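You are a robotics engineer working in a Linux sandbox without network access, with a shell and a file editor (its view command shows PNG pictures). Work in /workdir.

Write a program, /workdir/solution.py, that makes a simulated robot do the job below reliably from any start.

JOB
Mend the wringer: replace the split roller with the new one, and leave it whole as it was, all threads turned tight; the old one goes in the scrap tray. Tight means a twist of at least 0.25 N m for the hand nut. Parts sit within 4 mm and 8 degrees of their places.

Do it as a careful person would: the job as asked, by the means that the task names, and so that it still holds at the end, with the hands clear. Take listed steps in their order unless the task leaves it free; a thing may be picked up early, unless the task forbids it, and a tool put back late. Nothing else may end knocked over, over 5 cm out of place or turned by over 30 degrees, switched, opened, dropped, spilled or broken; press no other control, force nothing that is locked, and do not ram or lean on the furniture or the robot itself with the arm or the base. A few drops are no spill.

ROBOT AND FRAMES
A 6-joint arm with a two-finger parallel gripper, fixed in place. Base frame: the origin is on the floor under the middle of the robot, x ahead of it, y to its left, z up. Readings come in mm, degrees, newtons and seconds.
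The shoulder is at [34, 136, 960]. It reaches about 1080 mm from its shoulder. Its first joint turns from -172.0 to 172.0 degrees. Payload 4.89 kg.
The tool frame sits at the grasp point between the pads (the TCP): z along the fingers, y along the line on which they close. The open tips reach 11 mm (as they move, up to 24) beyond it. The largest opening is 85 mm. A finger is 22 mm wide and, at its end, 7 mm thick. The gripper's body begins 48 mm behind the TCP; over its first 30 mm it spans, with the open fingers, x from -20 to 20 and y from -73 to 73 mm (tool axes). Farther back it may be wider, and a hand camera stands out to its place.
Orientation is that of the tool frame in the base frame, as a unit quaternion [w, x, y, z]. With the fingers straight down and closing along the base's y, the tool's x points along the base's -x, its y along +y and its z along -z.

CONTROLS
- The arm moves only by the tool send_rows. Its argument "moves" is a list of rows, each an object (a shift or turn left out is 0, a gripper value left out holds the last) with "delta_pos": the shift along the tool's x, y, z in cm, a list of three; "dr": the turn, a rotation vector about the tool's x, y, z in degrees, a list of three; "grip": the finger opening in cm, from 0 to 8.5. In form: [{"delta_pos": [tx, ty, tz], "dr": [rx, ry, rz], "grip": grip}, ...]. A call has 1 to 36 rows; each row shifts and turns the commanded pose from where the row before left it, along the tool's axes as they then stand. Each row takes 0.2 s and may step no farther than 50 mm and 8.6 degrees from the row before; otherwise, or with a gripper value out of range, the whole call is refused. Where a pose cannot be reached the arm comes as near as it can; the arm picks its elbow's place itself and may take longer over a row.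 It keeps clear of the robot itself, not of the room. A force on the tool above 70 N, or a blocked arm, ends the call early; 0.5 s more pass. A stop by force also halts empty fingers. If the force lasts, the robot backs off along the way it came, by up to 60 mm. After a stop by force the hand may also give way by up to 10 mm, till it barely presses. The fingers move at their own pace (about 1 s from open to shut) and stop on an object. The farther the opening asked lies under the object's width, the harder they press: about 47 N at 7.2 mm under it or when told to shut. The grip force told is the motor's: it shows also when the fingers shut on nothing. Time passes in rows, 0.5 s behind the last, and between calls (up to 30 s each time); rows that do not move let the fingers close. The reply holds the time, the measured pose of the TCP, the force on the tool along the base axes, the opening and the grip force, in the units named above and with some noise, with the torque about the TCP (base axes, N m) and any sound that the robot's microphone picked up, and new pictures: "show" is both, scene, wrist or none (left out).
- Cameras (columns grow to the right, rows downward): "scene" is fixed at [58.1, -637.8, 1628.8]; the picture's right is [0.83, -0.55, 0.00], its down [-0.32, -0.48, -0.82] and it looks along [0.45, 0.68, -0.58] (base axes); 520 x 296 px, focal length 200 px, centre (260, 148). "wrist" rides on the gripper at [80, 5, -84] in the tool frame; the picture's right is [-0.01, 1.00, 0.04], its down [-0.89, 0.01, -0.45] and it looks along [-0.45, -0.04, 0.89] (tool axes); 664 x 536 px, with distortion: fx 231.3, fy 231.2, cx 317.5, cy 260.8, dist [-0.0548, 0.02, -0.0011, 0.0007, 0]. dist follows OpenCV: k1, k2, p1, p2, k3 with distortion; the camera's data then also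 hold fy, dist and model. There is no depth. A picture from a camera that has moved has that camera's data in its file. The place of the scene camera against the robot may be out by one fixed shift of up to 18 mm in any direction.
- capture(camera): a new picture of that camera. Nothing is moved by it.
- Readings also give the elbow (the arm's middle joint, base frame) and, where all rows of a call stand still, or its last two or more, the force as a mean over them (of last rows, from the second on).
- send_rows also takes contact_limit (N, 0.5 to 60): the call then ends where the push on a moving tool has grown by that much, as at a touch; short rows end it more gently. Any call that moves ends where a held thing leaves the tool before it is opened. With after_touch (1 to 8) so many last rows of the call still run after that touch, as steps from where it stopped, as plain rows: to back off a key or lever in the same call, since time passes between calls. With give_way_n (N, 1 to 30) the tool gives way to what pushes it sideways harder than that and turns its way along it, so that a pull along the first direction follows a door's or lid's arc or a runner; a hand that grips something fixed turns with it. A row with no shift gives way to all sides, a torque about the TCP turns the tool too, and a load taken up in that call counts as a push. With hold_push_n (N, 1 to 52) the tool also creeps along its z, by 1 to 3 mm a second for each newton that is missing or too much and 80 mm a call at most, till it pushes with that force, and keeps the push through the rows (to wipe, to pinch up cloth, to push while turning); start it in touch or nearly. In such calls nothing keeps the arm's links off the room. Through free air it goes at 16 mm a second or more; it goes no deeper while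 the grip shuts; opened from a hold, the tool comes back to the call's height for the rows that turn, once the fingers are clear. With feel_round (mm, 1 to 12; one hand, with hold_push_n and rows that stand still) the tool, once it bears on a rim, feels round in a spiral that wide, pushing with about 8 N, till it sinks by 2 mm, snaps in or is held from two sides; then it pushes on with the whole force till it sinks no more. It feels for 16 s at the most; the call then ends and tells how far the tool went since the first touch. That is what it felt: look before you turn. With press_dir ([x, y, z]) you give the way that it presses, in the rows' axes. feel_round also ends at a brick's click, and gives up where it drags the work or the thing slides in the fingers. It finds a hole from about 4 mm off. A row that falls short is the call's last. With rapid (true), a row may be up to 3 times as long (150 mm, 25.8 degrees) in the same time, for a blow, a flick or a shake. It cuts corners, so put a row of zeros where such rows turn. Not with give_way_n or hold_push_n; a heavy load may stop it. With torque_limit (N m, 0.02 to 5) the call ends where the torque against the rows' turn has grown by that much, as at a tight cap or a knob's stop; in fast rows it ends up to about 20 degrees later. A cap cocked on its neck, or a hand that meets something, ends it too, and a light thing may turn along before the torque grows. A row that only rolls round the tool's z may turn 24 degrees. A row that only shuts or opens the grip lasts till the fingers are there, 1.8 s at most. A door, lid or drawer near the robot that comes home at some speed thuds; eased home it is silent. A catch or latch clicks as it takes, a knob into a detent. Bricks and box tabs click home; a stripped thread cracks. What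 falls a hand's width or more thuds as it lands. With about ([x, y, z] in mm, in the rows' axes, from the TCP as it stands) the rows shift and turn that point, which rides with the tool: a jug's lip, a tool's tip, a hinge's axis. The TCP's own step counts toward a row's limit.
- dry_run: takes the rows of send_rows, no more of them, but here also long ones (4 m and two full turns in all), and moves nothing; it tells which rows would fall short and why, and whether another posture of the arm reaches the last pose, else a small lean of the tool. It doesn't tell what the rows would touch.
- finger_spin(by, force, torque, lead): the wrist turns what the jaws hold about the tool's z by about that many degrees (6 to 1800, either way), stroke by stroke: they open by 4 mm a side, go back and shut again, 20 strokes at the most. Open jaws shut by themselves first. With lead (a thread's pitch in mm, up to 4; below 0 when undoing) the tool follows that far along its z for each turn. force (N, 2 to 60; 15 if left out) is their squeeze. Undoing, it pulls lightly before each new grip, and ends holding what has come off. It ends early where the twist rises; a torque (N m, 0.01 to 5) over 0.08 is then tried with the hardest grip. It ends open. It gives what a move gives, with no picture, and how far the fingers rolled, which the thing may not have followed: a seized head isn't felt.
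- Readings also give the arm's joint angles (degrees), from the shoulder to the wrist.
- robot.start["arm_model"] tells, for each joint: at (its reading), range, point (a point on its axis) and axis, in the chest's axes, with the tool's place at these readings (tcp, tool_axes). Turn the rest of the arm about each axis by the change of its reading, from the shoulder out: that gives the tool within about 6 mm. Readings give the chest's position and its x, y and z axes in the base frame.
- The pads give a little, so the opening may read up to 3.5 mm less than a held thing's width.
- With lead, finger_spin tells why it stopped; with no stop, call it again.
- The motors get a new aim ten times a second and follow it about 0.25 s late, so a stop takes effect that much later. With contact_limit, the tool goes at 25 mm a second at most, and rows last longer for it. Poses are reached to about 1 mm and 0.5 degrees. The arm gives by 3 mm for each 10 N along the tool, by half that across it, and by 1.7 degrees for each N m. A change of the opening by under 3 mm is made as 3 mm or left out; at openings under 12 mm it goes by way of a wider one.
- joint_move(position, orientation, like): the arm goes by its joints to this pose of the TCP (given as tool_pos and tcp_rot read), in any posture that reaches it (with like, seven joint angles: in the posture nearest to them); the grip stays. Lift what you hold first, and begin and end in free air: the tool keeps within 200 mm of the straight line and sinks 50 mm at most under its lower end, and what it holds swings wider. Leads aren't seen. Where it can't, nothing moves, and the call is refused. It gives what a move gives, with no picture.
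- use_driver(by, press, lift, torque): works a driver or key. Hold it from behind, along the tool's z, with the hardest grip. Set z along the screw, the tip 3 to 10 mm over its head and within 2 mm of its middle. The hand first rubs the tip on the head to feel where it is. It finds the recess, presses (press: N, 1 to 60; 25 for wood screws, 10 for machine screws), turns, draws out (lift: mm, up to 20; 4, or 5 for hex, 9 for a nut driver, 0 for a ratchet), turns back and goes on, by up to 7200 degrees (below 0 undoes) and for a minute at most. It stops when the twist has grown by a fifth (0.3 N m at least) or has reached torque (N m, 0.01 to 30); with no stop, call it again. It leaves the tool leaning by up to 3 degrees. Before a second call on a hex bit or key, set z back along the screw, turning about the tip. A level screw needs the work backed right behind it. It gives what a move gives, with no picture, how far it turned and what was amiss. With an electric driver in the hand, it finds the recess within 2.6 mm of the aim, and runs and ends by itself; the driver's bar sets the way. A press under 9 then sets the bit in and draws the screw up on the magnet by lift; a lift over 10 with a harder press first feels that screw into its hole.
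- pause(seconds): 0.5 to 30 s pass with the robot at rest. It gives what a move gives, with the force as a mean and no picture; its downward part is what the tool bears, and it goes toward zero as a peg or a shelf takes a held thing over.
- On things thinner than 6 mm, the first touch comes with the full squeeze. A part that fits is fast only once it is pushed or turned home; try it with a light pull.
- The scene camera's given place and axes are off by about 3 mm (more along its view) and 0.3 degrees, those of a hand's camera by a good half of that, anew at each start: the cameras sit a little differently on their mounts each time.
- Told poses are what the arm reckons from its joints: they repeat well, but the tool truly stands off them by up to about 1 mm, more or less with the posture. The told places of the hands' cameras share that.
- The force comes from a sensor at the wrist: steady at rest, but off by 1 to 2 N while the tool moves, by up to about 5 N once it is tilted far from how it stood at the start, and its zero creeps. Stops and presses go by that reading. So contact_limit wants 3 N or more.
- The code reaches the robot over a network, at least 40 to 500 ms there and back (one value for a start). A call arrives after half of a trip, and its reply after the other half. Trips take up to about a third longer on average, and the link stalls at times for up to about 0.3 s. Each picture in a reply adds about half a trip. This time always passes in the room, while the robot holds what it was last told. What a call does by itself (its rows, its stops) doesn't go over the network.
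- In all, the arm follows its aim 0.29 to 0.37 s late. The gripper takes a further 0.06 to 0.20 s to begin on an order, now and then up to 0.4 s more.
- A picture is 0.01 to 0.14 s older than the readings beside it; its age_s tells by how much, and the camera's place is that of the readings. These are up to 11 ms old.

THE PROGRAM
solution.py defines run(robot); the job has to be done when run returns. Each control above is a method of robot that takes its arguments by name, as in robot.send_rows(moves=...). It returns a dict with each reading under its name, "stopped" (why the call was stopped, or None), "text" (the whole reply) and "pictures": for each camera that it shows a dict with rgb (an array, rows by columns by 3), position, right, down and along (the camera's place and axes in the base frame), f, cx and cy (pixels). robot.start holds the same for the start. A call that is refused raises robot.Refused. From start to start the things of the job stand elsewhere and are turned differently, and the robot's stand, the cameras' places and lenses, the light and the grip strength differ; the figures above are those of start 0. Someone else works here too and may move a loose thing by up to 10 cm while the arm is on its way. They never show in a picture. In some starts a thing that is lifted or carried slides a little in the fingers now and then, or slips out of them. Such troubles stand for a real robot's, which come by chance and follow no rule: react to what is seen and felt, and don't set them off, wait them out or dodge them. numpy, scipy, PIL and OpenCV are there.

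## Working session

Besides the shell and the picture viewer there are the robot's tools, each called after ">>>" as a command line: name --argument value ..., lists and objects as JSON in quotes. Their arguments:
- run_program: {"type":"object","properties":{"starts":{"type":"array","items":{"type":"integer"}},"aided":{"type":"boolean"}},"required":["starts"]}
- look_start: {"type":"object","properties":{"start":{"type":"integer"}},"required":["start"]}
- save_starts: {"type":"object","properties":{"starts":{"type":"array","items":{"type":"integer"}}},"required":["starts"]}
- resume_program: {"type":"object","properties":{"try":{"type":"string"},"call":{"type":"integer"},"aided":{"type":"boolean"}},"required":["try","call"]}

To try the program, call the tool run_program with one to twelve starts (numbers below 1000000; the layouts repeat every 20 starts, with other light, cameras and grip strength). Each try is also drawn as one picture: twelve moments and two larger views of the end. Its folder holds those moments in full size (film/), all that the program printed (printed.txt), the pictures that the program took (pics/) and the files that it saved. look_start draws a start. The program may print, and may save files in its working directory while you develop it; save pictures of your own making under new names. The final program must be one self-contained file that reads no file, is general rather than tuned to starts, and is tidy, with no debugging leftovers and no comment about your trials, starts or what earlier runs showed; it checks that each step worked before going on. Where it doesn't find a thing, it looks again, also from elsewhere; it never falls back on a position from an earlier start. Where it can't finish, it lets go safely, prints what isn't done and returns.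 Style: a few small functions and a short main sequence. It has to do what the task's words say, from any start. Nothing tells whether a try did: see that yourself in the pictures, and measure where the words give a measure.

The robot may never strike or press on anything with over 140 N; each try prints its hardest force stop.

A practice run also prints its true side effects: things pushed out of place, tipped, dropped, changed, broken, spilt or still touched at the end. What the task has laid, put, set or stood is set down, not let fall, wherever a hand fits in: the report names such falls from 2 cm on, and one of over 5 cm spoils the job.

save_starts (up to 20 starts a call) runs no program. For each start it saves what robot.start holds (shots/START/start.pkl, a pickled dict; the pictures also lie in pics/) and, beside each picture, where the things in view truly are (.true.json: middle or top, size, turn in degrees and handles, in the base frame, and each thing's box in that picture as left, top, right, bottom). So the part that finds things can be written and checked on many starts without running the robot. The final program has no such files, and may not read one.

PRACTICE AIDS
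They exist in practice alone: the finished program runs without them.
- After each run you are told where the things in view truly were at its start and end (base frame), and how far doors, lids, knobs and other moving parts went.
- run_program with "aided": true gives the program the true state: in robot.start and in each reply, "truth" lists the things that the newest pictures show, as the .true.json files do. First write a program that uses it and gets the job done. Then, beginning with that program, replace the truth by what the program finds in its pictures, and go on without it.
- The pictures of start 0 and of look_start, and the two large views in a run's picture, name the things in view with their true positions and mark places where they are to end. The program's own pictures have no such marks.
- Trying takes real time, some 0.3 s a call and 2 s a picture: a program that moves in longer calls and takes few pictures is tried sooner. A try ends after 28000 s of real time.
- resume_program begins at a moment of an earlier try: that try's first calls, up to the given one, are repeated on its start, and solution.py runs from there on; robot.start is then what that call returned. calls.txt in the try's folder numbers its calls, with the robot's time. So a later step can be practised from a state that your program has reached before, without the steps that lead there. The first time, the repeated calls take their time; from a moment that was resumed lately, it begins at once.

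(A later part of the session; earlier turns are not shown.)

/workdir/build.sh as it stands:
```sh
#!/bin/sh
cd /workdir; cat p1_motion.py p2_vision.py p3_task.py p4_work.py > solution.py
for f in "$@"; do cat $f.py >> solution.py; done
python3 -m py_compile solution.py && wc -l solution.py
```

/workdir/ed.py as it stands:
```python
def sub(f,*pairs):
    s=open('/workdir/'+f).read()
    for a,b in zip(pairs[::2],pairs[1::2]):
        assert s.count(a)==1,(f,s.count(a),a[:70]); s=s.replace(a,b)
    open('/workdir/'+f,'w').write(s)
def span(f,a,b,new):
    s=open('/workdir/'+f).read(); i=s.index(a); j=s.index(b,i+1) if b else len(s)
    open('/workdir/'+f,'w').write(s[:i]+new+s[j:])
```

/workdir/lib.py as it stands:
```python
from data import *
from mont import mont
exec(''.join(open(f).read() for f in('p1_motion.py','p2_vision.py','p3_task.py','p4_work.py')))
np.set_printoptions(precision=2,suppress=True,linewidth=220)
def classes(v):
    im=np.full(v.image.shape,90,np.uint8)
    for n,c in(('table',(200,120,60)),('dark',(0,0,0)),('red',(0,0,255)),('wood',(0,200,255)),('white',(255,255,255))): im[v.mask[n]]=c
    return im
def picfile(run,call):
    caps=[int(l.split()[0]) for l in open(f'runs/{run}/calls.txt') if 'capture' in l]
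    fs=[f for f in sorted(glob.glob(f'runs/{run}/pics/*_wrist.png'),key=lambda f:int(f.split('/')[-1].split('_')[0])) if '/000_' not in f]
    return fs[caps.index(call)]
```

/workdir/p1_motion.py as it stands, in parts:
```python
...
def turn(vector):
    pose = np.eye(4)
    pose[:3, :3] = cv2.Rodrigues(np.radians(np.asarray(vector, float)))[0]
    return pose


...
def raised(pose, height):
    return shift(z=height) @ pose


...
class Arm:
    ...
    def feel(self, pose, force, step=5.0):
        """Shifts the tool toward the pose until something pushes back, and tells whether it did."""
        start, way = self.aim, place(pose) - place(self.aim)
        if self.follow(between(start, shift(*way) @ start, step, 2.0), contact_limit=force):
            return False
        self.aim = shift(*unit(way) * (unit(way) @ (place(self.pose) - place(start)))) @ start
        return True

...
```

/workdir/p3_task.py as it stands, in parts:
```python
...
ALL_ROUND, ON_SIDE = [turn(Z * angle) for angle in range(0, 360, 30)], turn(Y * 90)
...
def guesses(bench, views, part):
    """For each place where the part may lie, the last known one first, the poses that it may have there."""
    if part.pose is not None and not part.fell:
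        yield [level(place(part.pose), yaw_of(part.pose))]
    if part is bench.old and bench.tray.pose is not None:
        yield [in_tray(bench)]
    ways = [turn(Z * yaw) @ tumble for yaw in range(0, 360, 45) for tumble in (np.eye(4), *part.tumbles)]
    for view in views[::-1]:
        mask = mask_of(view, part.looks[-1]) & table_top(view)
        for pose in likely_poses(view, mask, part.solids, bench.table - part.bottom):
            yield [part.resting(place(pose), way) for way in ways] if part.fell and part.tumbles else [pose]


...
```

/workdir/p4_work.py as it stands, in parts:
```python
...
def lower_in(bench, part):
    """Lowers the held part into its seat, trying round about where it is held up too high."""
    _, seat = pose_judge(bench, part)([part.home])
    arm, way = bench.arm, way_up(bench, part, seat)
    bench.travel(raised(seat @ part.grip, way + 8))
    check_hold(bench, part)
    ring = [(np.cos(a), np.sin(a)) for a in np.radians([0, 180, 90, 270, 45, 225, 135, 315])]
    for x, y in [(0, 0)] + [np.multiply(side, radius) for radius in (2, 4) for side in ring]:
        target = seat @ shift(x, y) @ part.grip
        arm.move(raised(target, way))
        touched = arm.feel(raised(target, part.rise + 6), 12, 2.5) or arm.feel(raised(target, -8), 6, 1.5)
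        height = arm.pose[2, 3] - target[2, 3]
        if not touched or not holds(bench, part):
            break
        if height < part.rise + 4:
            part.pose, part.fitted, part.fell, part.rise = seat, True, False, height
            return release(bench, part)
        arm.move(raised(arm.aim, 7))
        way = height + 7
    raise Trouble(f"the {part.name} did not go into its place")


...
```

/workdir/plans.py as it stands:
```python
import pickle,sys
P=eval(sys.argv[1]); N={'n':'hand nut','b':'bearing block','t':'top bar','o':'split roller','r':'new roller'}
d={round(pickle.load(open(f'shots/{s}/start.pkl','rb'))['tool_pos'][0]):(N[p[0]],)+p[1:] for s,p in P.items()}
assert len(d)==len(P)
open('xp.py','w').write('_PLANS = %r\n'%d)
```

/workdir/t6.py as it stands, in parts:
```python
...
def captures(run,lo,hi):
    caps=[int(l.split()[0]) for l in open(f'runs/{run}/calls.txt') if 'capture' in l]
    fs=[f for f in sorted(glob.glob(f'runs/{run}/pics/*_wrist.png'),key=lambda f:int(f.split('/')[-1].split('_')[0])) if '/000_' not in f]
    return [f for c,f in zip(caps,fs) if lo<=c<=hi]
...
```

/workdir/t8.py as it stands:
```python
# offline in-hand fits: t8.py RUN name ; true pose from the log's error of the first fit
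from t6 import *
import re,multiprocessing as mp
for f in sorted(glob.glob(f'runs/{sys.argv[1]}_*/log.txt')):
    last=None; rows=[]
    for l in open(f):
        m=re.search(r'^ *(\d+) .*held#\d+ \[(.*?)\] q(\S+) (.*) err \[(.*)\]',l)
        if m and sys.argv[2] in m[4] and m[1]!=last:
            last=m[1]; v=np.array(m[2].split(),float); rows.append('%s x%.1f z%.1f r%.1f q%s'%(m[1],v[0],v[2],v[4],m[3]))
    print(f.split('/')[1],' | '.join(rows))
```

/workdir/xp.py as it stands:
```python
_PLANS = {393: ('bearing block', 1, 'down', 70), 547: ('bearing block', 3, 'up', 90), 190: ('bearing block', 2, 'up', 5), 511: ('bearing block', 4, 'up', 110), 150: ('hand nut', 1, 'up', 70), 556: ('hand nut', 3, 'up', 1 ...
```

View /workdir/m.png

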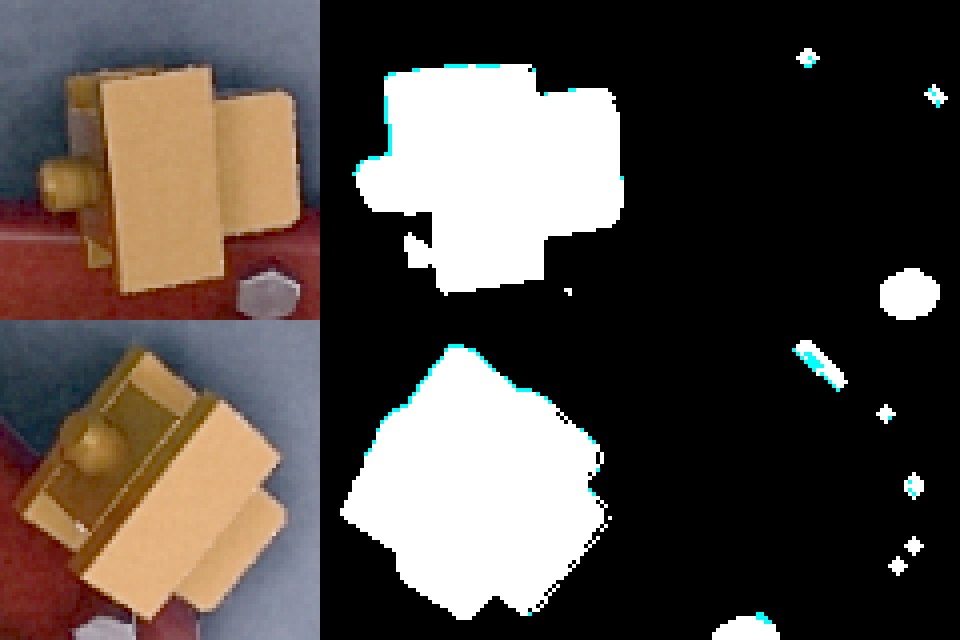

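```bash
cd /workdir && python3 - <<'E'
from ed import *
sub('p3_task.py',"for yaw in range(0, 360, 45) for tumble in (np.eye(4), *part.tumbles)]","for yaw in range(0, 360, 30) for tumble in (np.eye(4), *part.tumbles)]")
sub('p3_task.py',"ways = [turn(Z * yaw) @ tumble for yaw in range(0, 360, 30) for tumble","ways = [heading @ tumble for heading in ALL_ROUND for tumble")
sub('p4_work.py',"arm.feel(raised(target, -8), 6, 1.5)","arm.feel(raised(target, -12), 6, 1.5)","if height < part.rise + 4:","if height < part.rise + (4 if part in bench.nuts else 6):")
E
python3 t6.py | grep -e '->' | cut -c1-150; tail -5 runs/021_start113/calls.txt | cut -c1-700; tail -8 runs/021_start113/log.txt | cut -c1-200
```

```text
  -> (array([ 1.1, -1.7, -0.3]), array([-0.65, -0.69,  0.31])) 4.6s
  -> (array([-0.3,  1.1,  1.6]), array([-0.28,  0.96, -0.01])) 3.6s
  -> (array([-0.1, -0.3,  1.3]), array([0., 0., 1.])) 0.6s
  -> (array([ 1.3,  0.9, -1.2]), array([0.61, 0.7 , 0.38])) 4.9s
  -> (array([0.4, 2.3, 1. ]), array([-1.  ,  0.05,  0.  ])) 1.2s
  -> (array([-1.2,  0.1, -1.7]), array([0.32, 0.24, 0.92])) 1.0s
  -> None 4.6s
  -> (array([ 2.2,  0.1, -1. ]), array([-0.73,  0.68, -0.  ])) 4.2s
  -> (array([ 0.9,  0.6, -1.4]), array([ 0.07,  0.06, -1.  ])) 4.0s
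369 878.3 s send_rows
370 879.4 s send_rows
371 880.6 s send_rows
372 880.8 s capture
373 882.2 s send_rows
 333  787  > tighten hand nut
 335  793   feel (8,) False [ 0.4 -0.9 -0.4] [-0.2  0.6 -1. ] w 51.3
 358  862   STOP stopped in row 8: the torque grew by the amount asked; the commanded pose is now the measured one 35.6
 359  863   grip 52 52.0 [ 0.7  0.  -0.7] tq before -0.18
 367  876   grip 52 51.5 [ 0.1 -0.1 -1.4] tq before 0.63
 373  882  TEXT out of reach, approached as far as the arm can: row 2 (row 2: joint 3 at its end (1 is at the shoulder); short by 28.0 mm and 0.0 degrees)
 373  882  post a move was stopped (out of reach)
 373  882  END real 754 cpu 37
```

```bash
cd /workdir; python3 plans.py "{0:('b',3,'up',40),1:('b',1,'down',40),3:('b',4,'up',100),5:('b',2,'down',0),8:('b',3,'up',150),12:('b',4,'up',10),4:('n',3,'up',150),6:('n',2,'down',70),14:('n',4,'up',220),17:('n',1,'down',150)}" && ./build.sh dbg x2 xp
```

```text
1369 solution.py
```

>>> run_program --starts '[0,1,3,5,8,12,4,6,14,17]' --aided true

```text
start 0: the program ran to its end; ended at 894 s after 355 calls; force stops 0; side effects: none; picture: runs/022_start0/film.png
truly, at the start (base frame, mm): new roller middle [656.0, 513.0, 806.0], turned 0.0 degrees; bearing block middle [748.0, 346.0, 920.0], turned -80.0 degrees; bearing block middle [789.0, 101.0, 920.0], turned -80.0 degrees; pressure spring middle [789.0, 101.0, 949.0], turned -80.0 degrees; top bar middle [768.0, 223.0, 975.0], turned -80.0 degrees; hand nut middle [723.0, 342.0, 995.0], turned 120.0 degrees; hand nut middle [814.0, 105.0, 993.0], turned -80.0 degrees; split roller middle [768.0, 223.0, 891.0], turned -80.0 degrees; wring scrap top [740.0, -140.0, 781.0], turned -88.0 degrees
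truly, at the end (base frame, mm): new roller middle [768.0, 225.0, 891.0], turned -80.0 degrees; bearing block middle [632.0, 247.0, 799.0], turned -80.0 degrees; pressure spring middle [632.0, 247.0, 829.0], turned -80.0 degrees; bearing block middle [678.0, 163.0, 795.0], turned -82.0 degrees; pressure spring middle [555.0, 31.0, 793.0], turned -91.0 degrees; top bar middle [560.0, 215.0, 786.0], turned -80.0 degrees; hand nut middle [623.0, 331.0, 786.0], turned -32.0 degrees; hand nut middle [665.0, 75.0, 786.0], turned 100.0 degrees; split roller middle [744.0, -139.0, 802.0], turned 2.0 degrees; wring scrap top [741.0, -140.0, 781.0], turned -88.0 degrees; wringer crank middle [770.0, 211.0, 846.0], turned to 0.0 degrees (shut 0.0, open 360.0)
truly, parts that move: wringer crank turns from 0 (shut) to 360 (open) degrees: 0 at the start, 0 to 0 on the way, 0 at the end
Trouble: a move was stopped (practice drop)
Trouble: the spring did not go into its place
Trouble: the spring did not go into its place
Trouble: the spring did not go into its place
Trouble: the spring did not go into its place
Trouble: the spring did not come to rest
Trouble: the spring did not come to rest
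Stopped, as the spring could not be dealt with. Not done: put in the bearing block, put in the bearing block, put in the top bar, put in the hand nut, put in the hand nut, tighten the hand nut, tighten the hand nut.

start 1: the program ran to its end; ended at 1241 s after 449 calls; force stops 0; side effects: wring block1 on the floor; wring spring1 on the floor; picture: runs/022_start1/film.png
truly, at the start (base frame, mm): new roller middle [788.0, -407.0, 716.0], turned 124.0 degrees; bearing block middle [764.0, -468.0, 822.0], turned -126.0 degrees; top bar middle [700.0, -556.0, 869.0], turned -126.0 degrees; hand nut middle [746.0, -455.0, 886.0], turned -157.0 degrees; split roller middle [700.0, -556.0, 797.0], turned -126.0 degrees; wring scrap top [542.0, -889.0, 701.0], turned -140.0 degrees
truly, at the end (base frame, mm): new roller middle [701.0, -555.0, 797.0], turned 54.0 degrees; bearing block middle [636.0, -422.0, 717.0], turned -126.0 degrees; top bar middle [501.0, -518.0, 706.0], turned -126.0 degrees; hand nut middle [686.0, -362.0, 706.0], turned 42.0 degrees; hand nut middle [517.0, -597.0, 706.0], turned -29.0 degrees; split roller middle [527.0, -896.0, 719.0], turned 130.0 degrees; wring scrap top [543.0, -890.0, 701.0], turned -140.0 degrees; scrap tray middle [543.0, -890.0, 711.0], turned -140.0 degrees
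truly, parts that move: wringer crank turns from 0 (shut) to 360 (open) degrees: 0 at the start, 0 to 0 on the way, 0 at the end
Trouble: a move was stopped (practice drop)
Trouble: a move was stopped (stopped in row 6: the held thing left the tool; the commanded pose is now the measured one)
Trouble: a move was stopped (stopped in row 6: the held thing left the tool; the commanded pose is now the measured one)
Trouble: the bearing block was not found
Trouble: the bearing block was not found
Trouble: the bearing block was not found
Trouble: the bearing block was not found
Stopped, as the bearing block could not be dealt with. Not done: put in the bearing block, put in the bearing block, put in the top bar, put in the hand nut, put in the hand nut, tighten the hand nut, tighten the hand nut.

start 3: the program ran to its end; ended at 1490 s after 579 calls; force stops 0; side effects: wring spring0 on the floor; picture: runs/022_start3/film.png
truly, at the start (base frame, mm): new roller middle [473.0, -597.0, 736.0], turned -21.0 degrees; bearing block middle [526.0, -691.0, 849.0], turned -148.0 degrees; pressure spring middle [526.0, -691.0, 876.0], turned -148.0 degrees; top bar middle [428.0, -753.0, 900.0], turned -148.0 degrees; hand nut middle [514.0, -672.0, 919.0], turned 110.0 degrees; split roller middle [428.0, -753.0, 822.0], turned -148.0 degrees; wring scrap top [208.0, -977.0, 720.0], turned -148.0 degrees
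truly, at the end (base frame, mm): new roller middle [427.0, -753.0, 822.0], turned 32.0 degrees; bearing block middle [565.0, -468.0, 737.0], turned 22.0 degrees; bearing block middle [329.0, -814.0, 849.0], turned -148.0 degrees; pressure spring middle [329.0, -814.0, 876.0], turned -148.0 degrees; top bar middle [222.0, -641.0, 725.0], turned -148.0 degrees; hand nut middle [252.0, -715.0, 725.0], turned -134.0 degrees; split roller middle [202.0, -972.0, 739.0], turned 122.0 degrees; wring scrap top [209.0, -977.0, 720.0], turned -148.0 degrees; scrap tray middle [209.0, -977.0, 730.0], turned -148.0 degrees
truly, parts that move: wringer crank turns from 0 (shut) to 360 (open) degrees: 0 at the start, 0 to 0 on the way, 0 at the end
Trouble: a move was stopped (practice drop)
Trouble: the spring was not found
Trouble: the spring was not found
Trouble: the spring was not found
Trouble: the spring was not found
Trouble: the spring was not found
Trouble: the spring was not found
Stopped, as the spring could not be dealt with. Not done: put in the bearing block, put in the top bar, put in the hand nut, put in the hand nut, tighten the hand nut, tighten the hand nut.

start 5: the program ran to its end; ended at 812 s after 324 calls; force stops 0; side effects: none; picture: runs/022_start5/film.png
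truly, at the start (base frame, mm): new roller middle [795.0, -99.0, 724.0], turned -124.0 degrees; bearing block middle [614.0, 57.0, 837.0], turned -97.0 degrees; bearing block middle [588.0, -173.0, 837.0], turned -97.0 degrees; top bar middle [601.0, -58.0, 888.0], turned -97.0 degrees; hand nut middle [591.0, 60.0, 905.0], turned -97.0 degrees; hand nut middle [611.0, -176.0, 905.0], turned -97.0 degrees; split roller middle [601.0, -58.0, 810.0], turned -97.0 degrees; wring scrap top [522.0, -358.0, 708.0], turned -67.0 degrees; wringer crank middle [600.0, -70.0, 769.0], turned to 0.0 degrees (shut 0.0, open 360.0)
truly, at the end (base frame, mm): new roller middle [600.0, -59.0, 810.0], turned -96.0 degrees; bearing block middle [477.0, 4.0, 717.0], turned -66.0 degrees; pressure spring middle [443.0, 8.0, 712.0], turned -151.0 degrees; bearing block middle [588.0, -174.0, 837.0], turned -97.0 degrees; pressure spring middle [588.0, -174.0, 864.0], turned -97.0 degrees; top bar middle [415.0, 25.0, 713.0], turned -97.0 degrees; hand nut middle [492.0, 85.0, 713.0], turned 72.0 degrees; hand nut middle [461.0, -173.0, 713.0], turned 97.0 degrees; split roller middle [519.0, -344.0, 728.0], turned 23.0 degrees; wring scrap top [522.0, -358.0, 708.0], turned -67.0 degrees; wringer crank middle [600.0, -70.0, 769.0], turned to 0.0 degrees (shut 0.0, open 360.0)
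truly, parts that move: wringer crank turns from 0 (shut) to 360 (open) degrees: 0 at the start, 0 to 0 on the way, 0 at the end
Trouble: a move was stopped (practice drop)
Trouble: something is in the way of the spring
Trouble: something is in the way of the spring
Trouble: the hand can't get at the spring
Trouble: something is in the way of the spring
Trouble: the hand can't get at the spring
Trouble: the hand can't get at the spring
Stopped, as the spring could not be dealt with. Not done: put in the bearing block, put in the top bar, put in the hand nut, put in the hand nut, tighten the hand nut, tighten the hand nut.

start 8: the program ran to its end; ended at 1618 s after 627 calls; force stops 0; side effects: none; picture: runs/022_start8/film.png
truly, at the start (base frame, mm): new roller middle [652.0, -530.0, 789.0], turned -25.0 degrees; bearing block middle [633.0, -618.0, 910.0], turned -141.0 degrees; bearing block middle [441.0, -772.0, 910.0], turned -141.0 degrees; top bar middle [537.0, -695.0, 964.0], turned -141.0 degrees; hand nut middle [617.0, -599.0, 983.0], turned -82.0 degrees; hand nut middle [456.0, -791.0, 982.0], turned 1.0 degrees; split roller middle [537.0, -695.0, 881.0], turned -141.0 degrees; wring scrap top [207.0, -851.0, 772.0], turned -159.0 degrees
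truly, at the end (base frame, mm): new roller middle [536.0, -696.0, 881.0], turned 39.0 degrees; bearing block middle [633.0, -618.0, 910.0], turned -142.0 degrees; bearing block middle [440.0, -772.0, 910.0], turned -141.0 degrees; top bar middle [537.0, -695.0, 964.0], turned -141.0 degrees; hand nut middle [617.0, -599.0, 982.0], turned 17.0 degrees; hand nut middle [456.0, -791.0, 982.0], turned -82.0 degrees; split roller middle [221.0, -843.0, 793.0], turned -69.0 degrees; wring scrap top [207.0, -852.0, 772.0], turned -159.0 degrees; wringer crank middle [527.0, -703.0, 837.0], turned to 0.0 degrees (shut 0.0, open 360.0)
truly, parts that move: wringer crank turns from 0 (shut) to 360 (open) degrees: 0 at the start, 0 to 0 on the way, 0 at the end
Trouble: a move was stopped (practice drop)
The wringer is mended.

start 12: the program ran to its end; ended at 1661 s after 610 calls; force stops 0; side effects: none; picture: runs/022_start12/film.png
truly, at the start (base frame, mm): new roller middle [736.0, -212.0, 792.0], turned -57.0 degrees; bearing block middle [706.0, -290.0, 910.0], turned -128.0 degrees; pressure spring middle [706.0, -290.0, 938.0], turned -128.0 degrees; bearing block middle [558.0, -479.0, 910.0], turned -128.0 degrees; pressure spring middle [558.0, -479.0, 938.0], turned -128.0 degrees; top bar middle [632.0, -384.0, 963.0], turned -128.0 degrees; hand nut middle [687.0, -275.0, 982.0], turned 36.0 degrees; hand nut middle [577.0, -494.0, 981.0], turned -128.0 degrees; split roller middle [632.0, -384.0, 882.0], turned -128.0 degrees; wring scrap top [426.0, -658.0, 776.0], turned -150.0 degrees
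truly, at the end (base frame, mm): new roller middle [631.0, -386.0, 882.0], turned -128.0 degrees; bearing block middle [642.0, -97.0, 794.0], turned -35.0 degrees; pressure spring middle [537.0, -252.0, 780.0], turned -126.0 degrees; bearing block middle [558.0, -480.0, 910.0], turned -128.0 degrees; pressure spring middle [557.0, -480.0, 938.0], turned -125.0 degrees; top bar middle [460.0, -249.0, 781.0], turned -128.0 degrees; hand nut middle [614.0, -206.0, 781.0], turned -159.0 degrees; hand nut middle [453.0, -410.0, 781.0], turned 33.0 degrees; split roller middle [432.0, -662.0, 796.0], turned -61.0 degrees; wring scrap top [426.0, -659.0, 776.0], turned -150.0 degrees; wringer crank middle [625.0, -394.0, 839.0], turned to 0.0 degrees (shut 0.0, open 360.0)
truly, parts that move: wringer crank turns from 0 (shut) to 360 (open) degrees: 0 at the start, 0 to 0 on the way, 0 at the end
Trouble: a move was stopped (practice drop)
Trouble: the spring was not found
Trouble: the spring was not found
Trouble: the spring was not found
Trouble: the spring was not found
Trouble: the spring was not found
Trouble: the spring was not found
Stopped, as the spring could not be dealt with. Not done: put in the bearing block, put in the top bar, put in the hand nut, put in the hand nut, tighten the hand nut, tighten the hand nut.

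start 4: the program ran to its end; ended at 1001 s after 369 calls; force stops 1, the hardest at 70 N; side effects: none; picture: runs/022_start4/film.png
truly, at the start (base frame, mm): new roller middle [502.0, -469.0, 791.0], turned 38.0 degrees; bearing block middle [704.0, -430.0, 913.0], turned -134.0 degrees; pressure spring middle [704.0, -430.0, 942.0], turned -134.0 degrees; bearing block middle [532.0, -609.0, 913.0], turned -134.0 degrees; pressure spring middle [532.0, -609.0, 942.0], turned -134.0 degrees; top bar middle [618.0, -520.0, 967.0], turned -134.0 degrees; hand nut middle [686.0, -413.0, 987.0], turned -103.0 degrees; hand nut middle [550.0, -627.0, 986.0], turned -134.0 degrees; split roller middle [618.0, -520.0, 884.0], turned -134.0 degrees; wring scrap top [403.0, -843.0, 775.0], turned -146.0 degrees
truly, at the end (base frame, mm): new roller middle [617.0, -521.0, 884.0], turned 46.0 degrees; bearing block middle [704.0, -430.0, 913.0], turned -134.0 degrees; pressure spring middle [705.0, -430.0, 942.0], turned -134.0 degrees; bearing block middle [532.0, -610.0, 913.0], turned -134.0 degrees; top bar middle [618.0, -521.0, 967.0], turned -134.0 degrees; hand nut middle [616.0, -340.0, 780.0], turned 64.0 degrees; hand nut middle [693.0, -194.0, 780.0], turned 36.0 degrees; split roller middle [405.0, -834.0, 795.0], turned 124.0 degrees; wring scrap top [403.0, -843.0, 775.0], turned -146.0 degrees; wringer crank middle [609.0, -529.0, 840.0], turned to 0.0 degrees (shut 0.0, open 360.0)
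truly, parts that move: wringer crank turns from 0 (shut) to 360 (open) degrees: 0 at the start, 0 to 0 on the way, 0 at the end
Trouble: the hand can't get at the bearing block
Trouble: the hand can't get at the bearing block
Trouble: the hand can't get at the bearing block
Trouble: a move was stopped (practice drop)
Trouble: the hand nut did not come to rest
Trouble: a move was stopped (out of reach)
Trouble: a move was stopped (out of reach)
Trouble: a move was stopped (stopped in row 31: the held thing left the tool; the commanded pose is now the measured one)
Trouble: the hand nut is no longer where it was seen
Stopped, as the hand nut could not be dealt with. Not done: put in the hand nut, put in the hand nut, tighten the hand nut, tighten the hand nut.

start 6: the program ran to its end; ended at 1290 s after 507 calls; force stops 0; side effects: none; picture: runs/022_start6/film.png
truly, at the start (base frame, mm): new roller middle [611.0, -463.0, 745.0], turned -58.0 degrees; bearing block middle [593.0, -590.0, 860.0], turned -149.0 degrees; pressure spring middle [593.0, -590.0, 888.0], turned -149.0 degrees; bearing block middle [392.0, -713.0, 860.0], turned -149.0 degrees; pressure spring middle [392.0, -713.0, 888.0], turned -149.0 degrees; top bar middle [493.0, -651.0, 912.0], turned -149.0 degrees; hand nut middle [581.0, -570.0, 932.0], turned -172.0 degrees; hand nut middle [404.0, -733.0, 930.0], turned -123.0 degrees; split roller middle [493.0, -651.0, 833.0], turned -149.0 degrees; wring scrap top [109.0, -806.0, 729.0], turned -148.0 degrees
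truly, at the end (base frame, mm): new roller middle [492.0, -651.0, 833.0], turned -149.0 degrees; bearing block middle [593.0, -590.0, 860.0], turned -148.0 degrees; pressure spring middle [594.0, -590.0, 888.0], turned -149.0 degrees; bearing block middle [392.0, -713.0, 860.0], turned -149.0 degrees; pressure spring middle [392.0, -712.0, 888.0], turned -147.0 degrees; top bar middle [493.0, -652.0, 912.0], turned -149.0 degrees; hand nut middle [581.0, -570.0, 929.0], turned -160.0 degrees; split roller middle [113.0, -810.0, 748.0], turned -58.0 degrees; wring scrap top [110.0, -807.0, 729.0], turned -148.0 degrees; wringer crank middle [483.0, -658.0, 790.0], turned to 0.0 degrees (shut 0.0, open 360.0)
truly, parts that move: wringer crank turns from 0 (shut) to 360 (open) degrees: 0 at the start, 0 to 0 on the way, 0 at the end
Trouble: a move was stopped (practice drop)
Trouble: the hand nut is no longer where it was seen
The wringer is mended.

start 14: the program ran to its end; ended at 964 s after 397 calls; force stops 0; side effects: none; picture: runs/022_start14/film.png
truly, at the start (base frame, mm): new roller middle [689.0, -399.0, 700.0], turned 148.0 degrees; bearing block middle [441.0, -605.0, 804.0], turned -139.0 degrees; pressure spring middle [441.0, -605.0, 830.0], turned -139.0 degrees; top bar middle [521.0, -534.0, 851.0], turned -139.0 degrees; hand nut middle [455.0, -621.0, 869.0], turned -155.0 degrees; split roller middle [521.0, -534.0, 780.0], turned -139.0 degrees; wring scrap top [375.0, -759.0, 685.0], turned -129.0 degrees; wringer crank middle [513.0, -541.0, 741.0], turned to 0.0 degrees (shut 0.0, open 360.0)
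truly, at the end (base frame, mm): new roller middle [520.0, -535.0, 780.0], turned 41.0 degrees; bearing block middle [601.0, -463.0, 804.0], turned -139.0 degrees; bearing block middle [440.0, -605.0, 804.0], turned -139.0 degrees; top bar middle [521.0, -535.0, 851.0], turned -138.0 degrees; hand nut middle [587.0, -447.0, 867.0], turned -15.0 degrees; hand nut middle [455.0, -621.0, 867.0], turned 148.0 degrees; split roller middle [369.0, -773.0, 703.0], turned -39.0 degrees; wring scrap top [375.0, -759.0, 685.0], turned -129.0 degrees; wringer crank middle [513.0, -541.0, 741.0], turned to 0.0 degrees (shut 0.0, open 360.0)
truly, parts that move: wringer crank turns from 0 (shut) to 360 (open) degrees: 0 at the start, 0 to 0 on the way, 0 at the end
Trouble: a move was stopped (practice drop)
The wringer is mended.

start 17: the program ran to its end; ended at 1017 s after 413 calls; force stops 0; side effects: none; picture: runs/022_start17/film.png
truly, at the start (base frame, mm): new roller middle [339.0, -503.0, 737.0], turned -145.0 degrees; bearing block middle [543.0, -506.0, 854.0], turned -149.0 degrees; pressure spring middle [543.0, -506.0, 882.0], turned -149.0 degrees; top bar middle [441.0, -566.0, 906.0], turned -149.0 degrees; hand nut middle [531.0, -485.0, 926.0], turned -128.0 degrees; split roller middle [441.0, -566.0, 826.0], turned -149.0 degrees; wring scrap top [133.0, -716.0, 721.0], turned -178.0 degrees
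truly, at the end (base frame, mm): new roller middle [439.0, -567.0, 826.0], turned -149.0 degrees; bearing block middle [544.0, -506.0, 854.0], turned -150.0 degrees; pressure spring middle [544.0, -505.0, 882.0], turned -150.0 degrees; bearing block middle [338.0, -627.0, 854.0], turned -149.0 degrees; pressure spring middle [338.0, -627.0, 882.0], turned -150.0 degrees; top bar middle [441.0, -567.0, 906.0], turned -149.0 degrees; hand nut middle [531.0, -485.0, 924.0], turned -85.0 degrees; split roller middle [134.0, -721.0, 741.0], turned -88.0 degrees; wring scrap top [132.0, -717.0, 721.0], turned -178.0 degrees; wringer crank middle [430.0, -573.0, 784.0], turned to 0.0 degrees (shut 0.0, open 360.0)
truly, parts that move: wringer crank turns from 0 (shut) to 360 (open) degrees: 0 at the start, 0 to 0 on the way, 0 at the end
Trouble: a move was stopped (practice drop)
The wringer is mended.
```

```bash
cd /workdir; grep -n -m1 TROUBLE runs/022_start4/log.txt; awk '$1>=195' runs/022_start4/log.txt | grep -v -e agreement -e "find " | cut -c1-165 | head -120
```

```text
48: 135  366    TROUBLE choose_grip the hand can't get at the bearing block
 195  506    recognised#11 new roller 2 of 4 [1.92 0.96] [ 515. -486.  791.] [0. 0. 1.] new roller err [ 0.9 -1.3  0.5] yaw -0.3
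 199  517    recognised#12 new roller 2 of 1 [1.93 0.98] [ 514. -486.  792.] [0. 0. 1.] new roller err [ 0.2 -0.6  1.3] yaw -0.2
 199  517   grip [ -2.1   0.   12.1  -0.  -10.    0. ] tool z [ 0.26 -0.06 -0.96] [-63.  79. 500.] room 9
 201  530   recognised#13 new roller 1 of 1 [1.94 0.97] [ 515. -485.  791.] [0. 0. 1.] new roller err [0.7 0.1 0.2] yaw -0.2
 201  530   grip [ -2.1   0.   12.1  -0.  -10.    0. ] tool z [ 0.26 -0.06 -0.96] [-63.  79. 500.] room 8
 203  540   feel (8,) False [-0.2  0.3 -0.5] [0.5 0.6 1.2] w 58.1
 206  546   feel (25,) False [0.1 0.6 0.3] [ 0.5  0.4 -1.8] w 41.4
 206  546   > lower_in new roller
 208  550    held#14 [-1.   0.7 -0.8 -0.  -0.   0. ] q0.96 new roller err [-0.6  0.4  0.5] yaw 0.3
 211  565    feel (12, 2.5) False [0.6 0.3 1.8] [ 0.2 -0.2 -1.4] w 41.4
 212  567    feel (6, 1.5) True [ 0.9  0.2 17.9] [-0.3 -0.3 -1. ] w 41.4
 214  570  > put_in bearing block
 214  570   grip [ -2.1   0.   12.1  -0.  -10.    0. ] tool z [ 0.12  0.13 -0.98] [-56.  77. 676.] room 11
 216  578   feel (8,) False [ 0.5  0.6 -0.1] [0.5 0.3 2.2] w 58.5
 218  582   feel (12, 1) True [-2.8 -2.9 -0.1] [-0.7 -0.5  2.1] w 40.7
 220  585   grip [ -9.   -0.   47.6 -18.8  -0.  179. ] tool z [ 0.15 -0.14 -0.98] [-50.  -7. 460.] room -7
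 223  601   feel (8,) False [ 0.1 -0.9 -0.1] [0.4 0.1 1.6] w 52.8
 224  601   recognised#15 bearing block 1 of 1 [1.73 0.8 ] [ 560. -377.  771.] [0. 0. 1.] bearing block err [  0.1  -1.4 -22.2] yaw 0.9
 224  601   coverage 0.99
 224  601   grip [ -6.9  -0.   46.8  -9.4  -0.  179.8] tool z [ 0.08 -0.07 -0.99] [-50.  -9. 488.] room -6
 227  618   feel (8,) False [ 1.3 -1.3  3.4] [0.3 1.  6.3] w 42.9
 230  623   feel (25,) False [ 0.8 -1.1  0.7] [ 0.9 -0.4 -1. ] w 27.0
 230  623   > lower_in bearing block
 232  628    held#16 [-1.4 -0.9 -2.8 -0.2  1.7  0.2] q0.69 bearing block err [  0.8  -1.5 -23.3] yaw -0.2
 235  641    feel (12, 2.5) False [ 0.6 -1.4  2.6] [-1.7 -1.9  1.1] w 27.0
 236  644    feel (6, 1.5) True [ 0.5 -1.4 11.1] [-0.9 -3.6  1.5] w 27.0
 238  647  > put_in bearing block
 238  647   grip [ -2.1   0.   12.1  -0.  -10.    0. ] tool z [ 0.12  0.13 -0.98] [-56.  77. 676.] room 11
 240  660   feel (8,) False [ 0.2  0.  -0.5] [-0.2 -0.7  2.2] w 58.1
 242  664   feel (12, 1) False [ 1.8  1.6 -0.4] [1.8 3.7 4.4] w 40.7
 244  668   grip [-6.9  0.  46.8 -0.  -6.   0. ] tool z [-0.08  0.07 -0.99] [-53. -10. 548.] room 10
 246  674   recognised#17 bearing block 1 of 1 [1.7  0.77] [ 523. -410.  771.] [0. 0. 1.] bearing block err [ -0.7  -0.6 -22.1] yaw 0.9
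 246  674   coverage 0.96
 246  674   grip [-6.9  0.  46.8 -0.  -6.   0. ] tool z [-0.08  0.07 -0.99] [-53. -10. 548.] room 10
 248  678   feel (8,) False [0.3 0.1 0.1] [-0.6 -0.1  1.7] w 42.9
 251  684   feel (25,) False [-0.1  0.6  0. ] [-0.3 -0.9 -0.9] w 27.0
 251  684   > lower_in bearing block
 253  688    held#18 [-0.4  0.8 -0.9  0.1 -1.4  0.4] q0.78 bearing block err [ -0.1  -0.5 -22.4] yaw 0.6
 256  701    feel (12, 2.5) False [ 0.1 -0.5  2.7] [ 0.  -0.5  0.3] w 27.0
 257  704    feel (6, 1.5) True [ 0.1 -0.7 12. ] [ 0.1 -0.5  1.7] w 27.0
 259  707  > put_in top bar
 259  707   grip [-18.4   0.   26.6  -0.   -0.  180. ] tool z [ 0. -0. -1.] [-50.  84. 454.] room 11
 261  714   recognised#19 top bar 1 of 1 [1.91 0.96] [ 505. -343.  772.] [0. 0. 1.] top bar err [-0.4  0.1 -8.5] yaw 0.6
 261  714   grip [-18.4   0.   26.6  -0.   -0.  180. ] tool z [ 0. -0. -1.] [-50.  84. 455.] room 11
 263  718   feel (8,) False [ 0.6 -0.3 -0.1] [ 0.6 -0.1  1.2] w 46.7
 266  724   feel (25,) False [ 0.7 -0.1 -0.1] [ 0.2  0.1 -1.3] w 31.5
 266  724   > lower_in top bar
 268  729    held#20 [-2.3 -1.   0.5  0.2  0.1  0.2] q0.85 top bar err [ 0.7  2.8 -6.9] yaw 0.6
 270  734    feel (12, 2.5) True [ 0.1  0.2 28.1] [ 0.2 -0.2 -0.6] w 31.5
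 273  739    feel (12, 2.5) True [-0.   0.1 28. ] [ 1.  -0.4 -0.1] w 31.5
 276  745    feel (12, 2.5) False [-0.3  0.3  0.3] [-0.1  0.8 -0.7] w 31.5
 277  748    feel (6, 1.5) True [-0.6  0.2 13.1] [ 0.1 -0.3 -1.1] w 31.5
 279  751  > put_in hand nut
 279  751   grip [ 0.   0.  26.9 -0.   0.   0. ] tool z [ 0.  0. -1.] [-69.   5. 482.] room 7
 281  756   recognised#21 hand nut 1 of 1 [1.96 1.  ] [ 394. -486.  771.] [0. 0. 1.] hand nut err [-0.5 -0.4 -8.8] yaw -7.4
 281  756   grip [ 0.   0.  26.9 -0.   0.   0. ] tool z [ 0.  0. -1.] [-69.  -0. 481.] room 7
 283  762   feel (8,) False [-0.1 -0.2  0.3] [-0.2  0.1  1.9] w 48.6
 286  767   feel (25,) False [-0.4  0.4  0.2] [ 0.2 -0.3  0.7] w 32.3
 286  767   > lower_in hand nut
 286  767    DROP ('hand nut', 3, 'up', 150) [ 130.95 -185.72  201.91]
 289  772    TEXT heard: thud
 290  774    TROUBLE lower_in a move was stopped (practice drop)
 290  774   TROUBLE put_in a move was stopped (practice drop)
 290  774  > free_hand hand nut
 292  777  > put_in hand nut
 296  783    recognised#22 hand nut 2 of 72 [1.51 0.62] [ 516. -453.  788.] [-0.95 -0.31 -0.07] hand nut err [8.4 3.5 1.4] yaw 37.8
 300  800   spot [ -55. -190.    0.]
 300  800   grip [-13.6  -0.7   8.1   2.4 -94.2   2.2] tool z [-0.  0. -1.] [-58. -76. 531.] room 11
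 302  806   recognised#23 hand nut 3 of 108 [1.55 0.66] [ 517. -454.  787.] [-0.97 -0.24 -0.  ] hand nut err [8.9 1.7 0.2] yaw 2.7
 302  806   grip [-13.7   0.2   9.1  -0.6 -90.   -0.6] tool z [-0.  0. -1.] [-58. -72. 532.] room 11
 304  826   feel (8,) False [ 1.  -0.3 -0.6] [0.2 0.1 2.1] w 48.6
 306  829   grip 0 32.3 [ 0.1 -0.2  2. ] tq before 0.0
 307  831   feel (25,) False [ 1.1 -0.2  0.1] [ 0.6 -0.5  1. ] w 32.3
 307  831   > set_down hand nut
 309  837    held#24 [6.9 0.3 4.6 0.1 0.7 0. ] q0.32 hand nut err [ 4.3 -3.6  5.7] yaw -32.0
 309  837    held#25 [ 2.6  0.4  2.5  0.  -0.7  0.1] q0.39 hand nut err [ 5.9 -4.9  2.1] yaw -39.9
 309  837    held#26 [ 1.4  0.2 -2.5  0.   0.6  0. ] q0.22 hand nut err [ 2.  -1.8 11.2] yaw -37.2
 309  837    held#27 [ 1.8 -0.   2.7 -0.  -0.4  0. ] q0.07 hand nut err [ 13.9 -10.5  10.8] yaw -20.1
 309  837    held#28 [-0.2 -0.  -0.2 -0.   0.   0. ] q0.07 hand nut err [ 8.3 -6.2 20.8] yaw 16.5
 311  842    STOP stopped in row 7: the force on the tool passed its limit at 70 N (the readings are from after the stop); the commanded pose is now the measured one
 311  842    feel (8,) True [ 0.5 -0.   3.5] [-0.7  1.5  3.2] w 31.5
 311  842    TROUBLE set_down the hand nut did not come to rest
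 311  842   TROUBLE put_in the hand nut did not come to rest
 311  842  > free_hand hand nut
 312  844   feel (25,) False [0.6 0.3 0.3] [ 0.4 -0.3  0.9] w 31.5
 316  851   spot [ 130. -125.    0.]
 316  851   > set_down hand nut
 318  867    TEXT out of reach, approached as far as the arm can: row 31 (row 31: joint 5, 6 at its end (1 is at the shoulder); short by 11.0 mm and 7.0 degrees)
 318  867    TROUBLE set_down a move was stopped (out of reach)
 318  867   TROUBLE free_hand a move was stopped (out of reach)
 318  867  > free_hand hand nut
 319  868   feel (25,) False [-0.1  0.3  0.1] [-1.2 -0.1 -0.2] w 31.5
 320  873    TEXT out of reach, approached as far as the arm can: row 16 (row 16: the arm can't take that pose from this posture; short by 0.0 mm and 8.0 degrees)
 320  873    TROUBLE parking_spot a move was stopped (out of reach)
 320  873   TROUBLE free_hand a move was stopped (out of reach)
 320  873  > free_hand hand nut
 321  874   feel (25,) False [ 0.4 -0.3  0. ] [1.3 1.1 2.4] w 31.5
 325  885   spot [ 130. -125.    0.]
 325  885   > set_down hand nut
 326  893    STOP stopped in row 31: the held thing left the tool; the commanded pose is now the measured one 0.0
 326  893    TEXT heard: thud
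 326  893    TROUBLE set_down a move was stopped (stopped in row 31: the held thing left the tool; the commanded pose is now the measured one)
 326  893   TROUBLE free_hand a move was stopped (stopped in row 31: the held thing left the tool; the commanded pose is now the measured one)
 326  893  > free_hand hand nut
 328  896  > put_in hand nut
 332  905    recognised#29 hand nut 2 of 36 [1.75 0.86] [ 606. -374.  789.] [-0.   -0.01 -1.  ] hand nut err [-10.  -33.7   8.7] yaw 26.6
 336  916   spot [-230. -170.    0.]
 336  916   grip [  -0.     0.1   -8.2 -127.1  127.1    0.6] tool z [ 0. -0. -1.] [-46.  66. 554.] room 10
 338  921   recognised#30 hand nut 3 of 36 [1.73 0.84] [ 606. -373.  790.] [-0.05  0.01 -1.  ] hand nut err [ -9.9 -33.5   9.7] yaw 35.1
 338  921   grip [  -0.8    0.1   -7.2  126.  -126.    -3.5] tool z [ 0. -0. -1.] [-46.  66. 553.] room 11
 340  931   feel (8,) False [0.2 0.6 0.7] [ 0.3 -0.2  1.4] w 50.2
 342  934   grip 0 32.7 [ 0.  -0.1  1.7] tq before -0.01
 343  936   feel (25,) False [-0.   0.6  0.5] [ 0.  -0.2  0.3] w 32.7
 343  936   > set_down hand nut
 345  941    held#31 [-0.6  0.8  1.1 -0.   0.   0. ] q0.66 hand nut err [ 0.3 -0.   9.4] yaw 29.5
 347  946    feel (8,) False [0.3 0.3 0. ] [0.9 0.1 1.6] w 32.7
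 348  949    feel (4, 1.5) True [ 0.3  0.2 10.9] [0.5 0.2 1.3] w 32.7
 354  961    recognised#32 hand nut 2 of 36 [1.87 0.94] [ 654. -236.  790.] [ 0.08 -0.01 -1.  ] hand nut err [-0.3  0.3  9.9] yaw -35.5
 354  961   grip [  -8.4   -0.5  -10.1   -0.4 -156.5    1.8] tool z [ 0.44 -0.17 -0.88] [-37. -13. 409.] room 3
 357  978   feel (8,) False [-0.1  0.4  1.3] [1.  1.4 1.6] w 59.3
```

```bash
cd /workdir && grep -h -E "spot|grip \[|wringer k" runs/022_start4/log.txt | awk '$1<175' | cut -c1-150; for r in runs/021_* runs/022_*; do echo $r $(grep -h "spot \[" $r/log.txt | head -5 | sed 's/.*spot//; s/ *-\?0\.\]/]/; s/  */ /g') rooms $(grep -h -o "room -\?[0-9]*" $r/log.txt | head -24 | awk '{print $2}' | sort -n | head -3); done
```

```text
  15   30  wringer k0.994 top bar err [ 0.3  0.4 -5.8] yaw 0.4 expect z -8.9 [ 1.7  1.4  0.8  0.1  0.2 -0.1]
  18   42  wringer k0.994 top bar err [ 0.3  0.4 -7.9] yaw 0.4 expect z -8.9 [ 1.8  0.5  2.7  0.1  0.2 -0.1]
  22   49   spot [ 130. -185.    0.]
  66  178   spot [-130. -125.    0.]
 105  290   spot [ -50. -205.    0.]
 105  290   grip [-18.4   0.   26.6  -0.   -0.  180. ] tool z [ 0. -0. -1.] [-52.  82. 704.] room 11
 120  328   spot [ -60. -140.    0.]
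 120  328   grip [ -6.9  -0.   46.8  -9.4  -0.  179.8] tool z [ 0.08 -0.07 -0.99] [-63. -19. 661.] room 10
 135  366   spot [ -20. -145.    0.]
 141  375   spot [ -20. -145.    0.]
 147  385   spot [ -20. -145.    0.]
 153  395   spot [ -15. -145.    0.]
 153  395   grip [ -9.    0.   47.6  -0.  -12.    0. ] tool z [-0.15  0.14 -0.98] [-44.  -0. 761.] room -7
 168  433   grip [ -2.1   0.   12.1  -0.  -10.    0. ] tool z [ 0.12  0.13 -0.98] [-56.  77. 676.] room 10
runs/021_start100 [ 130. -125.] [-130. -125.] [ -45. -205.] [ 40. -125.] [ -45. -130.] rooms 7 7 10
runs/021_start101 [ 145. -125.] [-155. -125.] [ -5. -185.] [ 45. -125.] [ -45. -125.] rooms 7 7 9
runs/021_start102 [ 130. -125.] [-130. -125.] [ 0. -220.] [ 45. -130.] [ -45. -130.] rooms 7 7 8
runs/021_start103 [ 130. -125.] [-160. -155.] [ 115. -205.] [ 45. -130.] [ -25. -125.] rooms 4 6 7
runs/021_start104 [ 130. -185.] [-130. -125.] [ -55. -205.] [ -10. -145.] [ -80. -140.] rooms 5 5 5
runs/021_start106 [ 130. -125.] [-130. -125.] [ 0. -205.] [ 45. -130.] [ -45. -130.] rooms 7 7 9
runs/021_start107 [ 130. -125.] [-130. -125.] [ 0. -220.] [ 45. -130.] [ -45. -130.] rooms 7 7 7
runs/021_start109 [ 130. -125.] [-125. -125.] [ 40. -205.] [ 45. -130.] [ -40. -130.] rooms 7 7 10
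runs/021_start110 [ 130. -125.] [-130. -125.] [ 0. -220.] [ 45. -130.] [ -45. -130.] rooms 1 1 1
runs/021_start111 [ 160. -125.] [-160. -175.] [ 10. -190.] [ 45. -130.] [ -45. -130.] rooms 7 7 7
runs/021_start113 [ 130. -125.] [-130. -125.] [ 0. -220.] [ 45. -130.] [ -45. -130.] rooms 4 4 4
runs/021_start116 [ 130. -125.] [-130. -125.] [ -0. -205.] [ 45. -130.] [ -45. -130.] rooms -1 -1 7
runs/022_start0 [ 130. -125.] [-130. -125.] [ -25. -205.] [ 45. -130.] [ -45. -130.] rooms -3 0 5
runs/022_start1 [ 140. -125.] [-150. -125.] [ 85. -185.] [ 45. -125.] [ -70. -130.] rooms 4 5 5
runs/022_start12 [ 130. -125.] [-130. -125.] [ 0. -220.] [ 45. -130.] [ -45. -130.] rooms 6 9 9
runs/022_start14 [ 130. -125.] [-130. -125.] [ -0. -205.] [ 45. -130.] [ -45. -130.] rooms 7 7 9
runs/022_start17 [ 170. -150.] [-130. -125.] [ 25. -200.] [ 75. -145.] [-145. -175.] rooms 3 3 6
runs/022_start3 [ 130. -125.] [-160. -155.] [ 115. -205.] [ 45. -130.] [ -25. -125.] rooms 3 4 6
runs/022_start4 [ 130. -185.] [-130. -125.] [ -50. -205.] [ -60. -140.] [ -20. -145.] rooms -7 -7 -6
runs/022_start5 [ 130. -125.] [-130. -125.] [ -60. -195.] [ 15. -125.] [ -45. -130.] rooms -8 -8 -8
runs/022_start6 [ 130. -125.] [-130. -125.] [ 0. -205.] [ 5. -130.] [ -55. -130.] rooms -1 -1 -0
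runs/022_start8 [ 130. -125.] [ -95. -125.] [ 10. -225.] [ 45. -130.] [ -45. -130.] rooms -3 -3 -3
```

```bash
cd /workdir && python3 - <<'E'
from t6 import *
fs=captures('022_start4',130,136)[-2:]+captures('022_start4',293,297)[-2:]
ims=[cv2.imread(f) for f in fs]
cv2.imwrite('m.png',np.vstack([np.hstack(ims[:2]),np.hstack(ims[2:])]))
E
```

```text
(no output)
```

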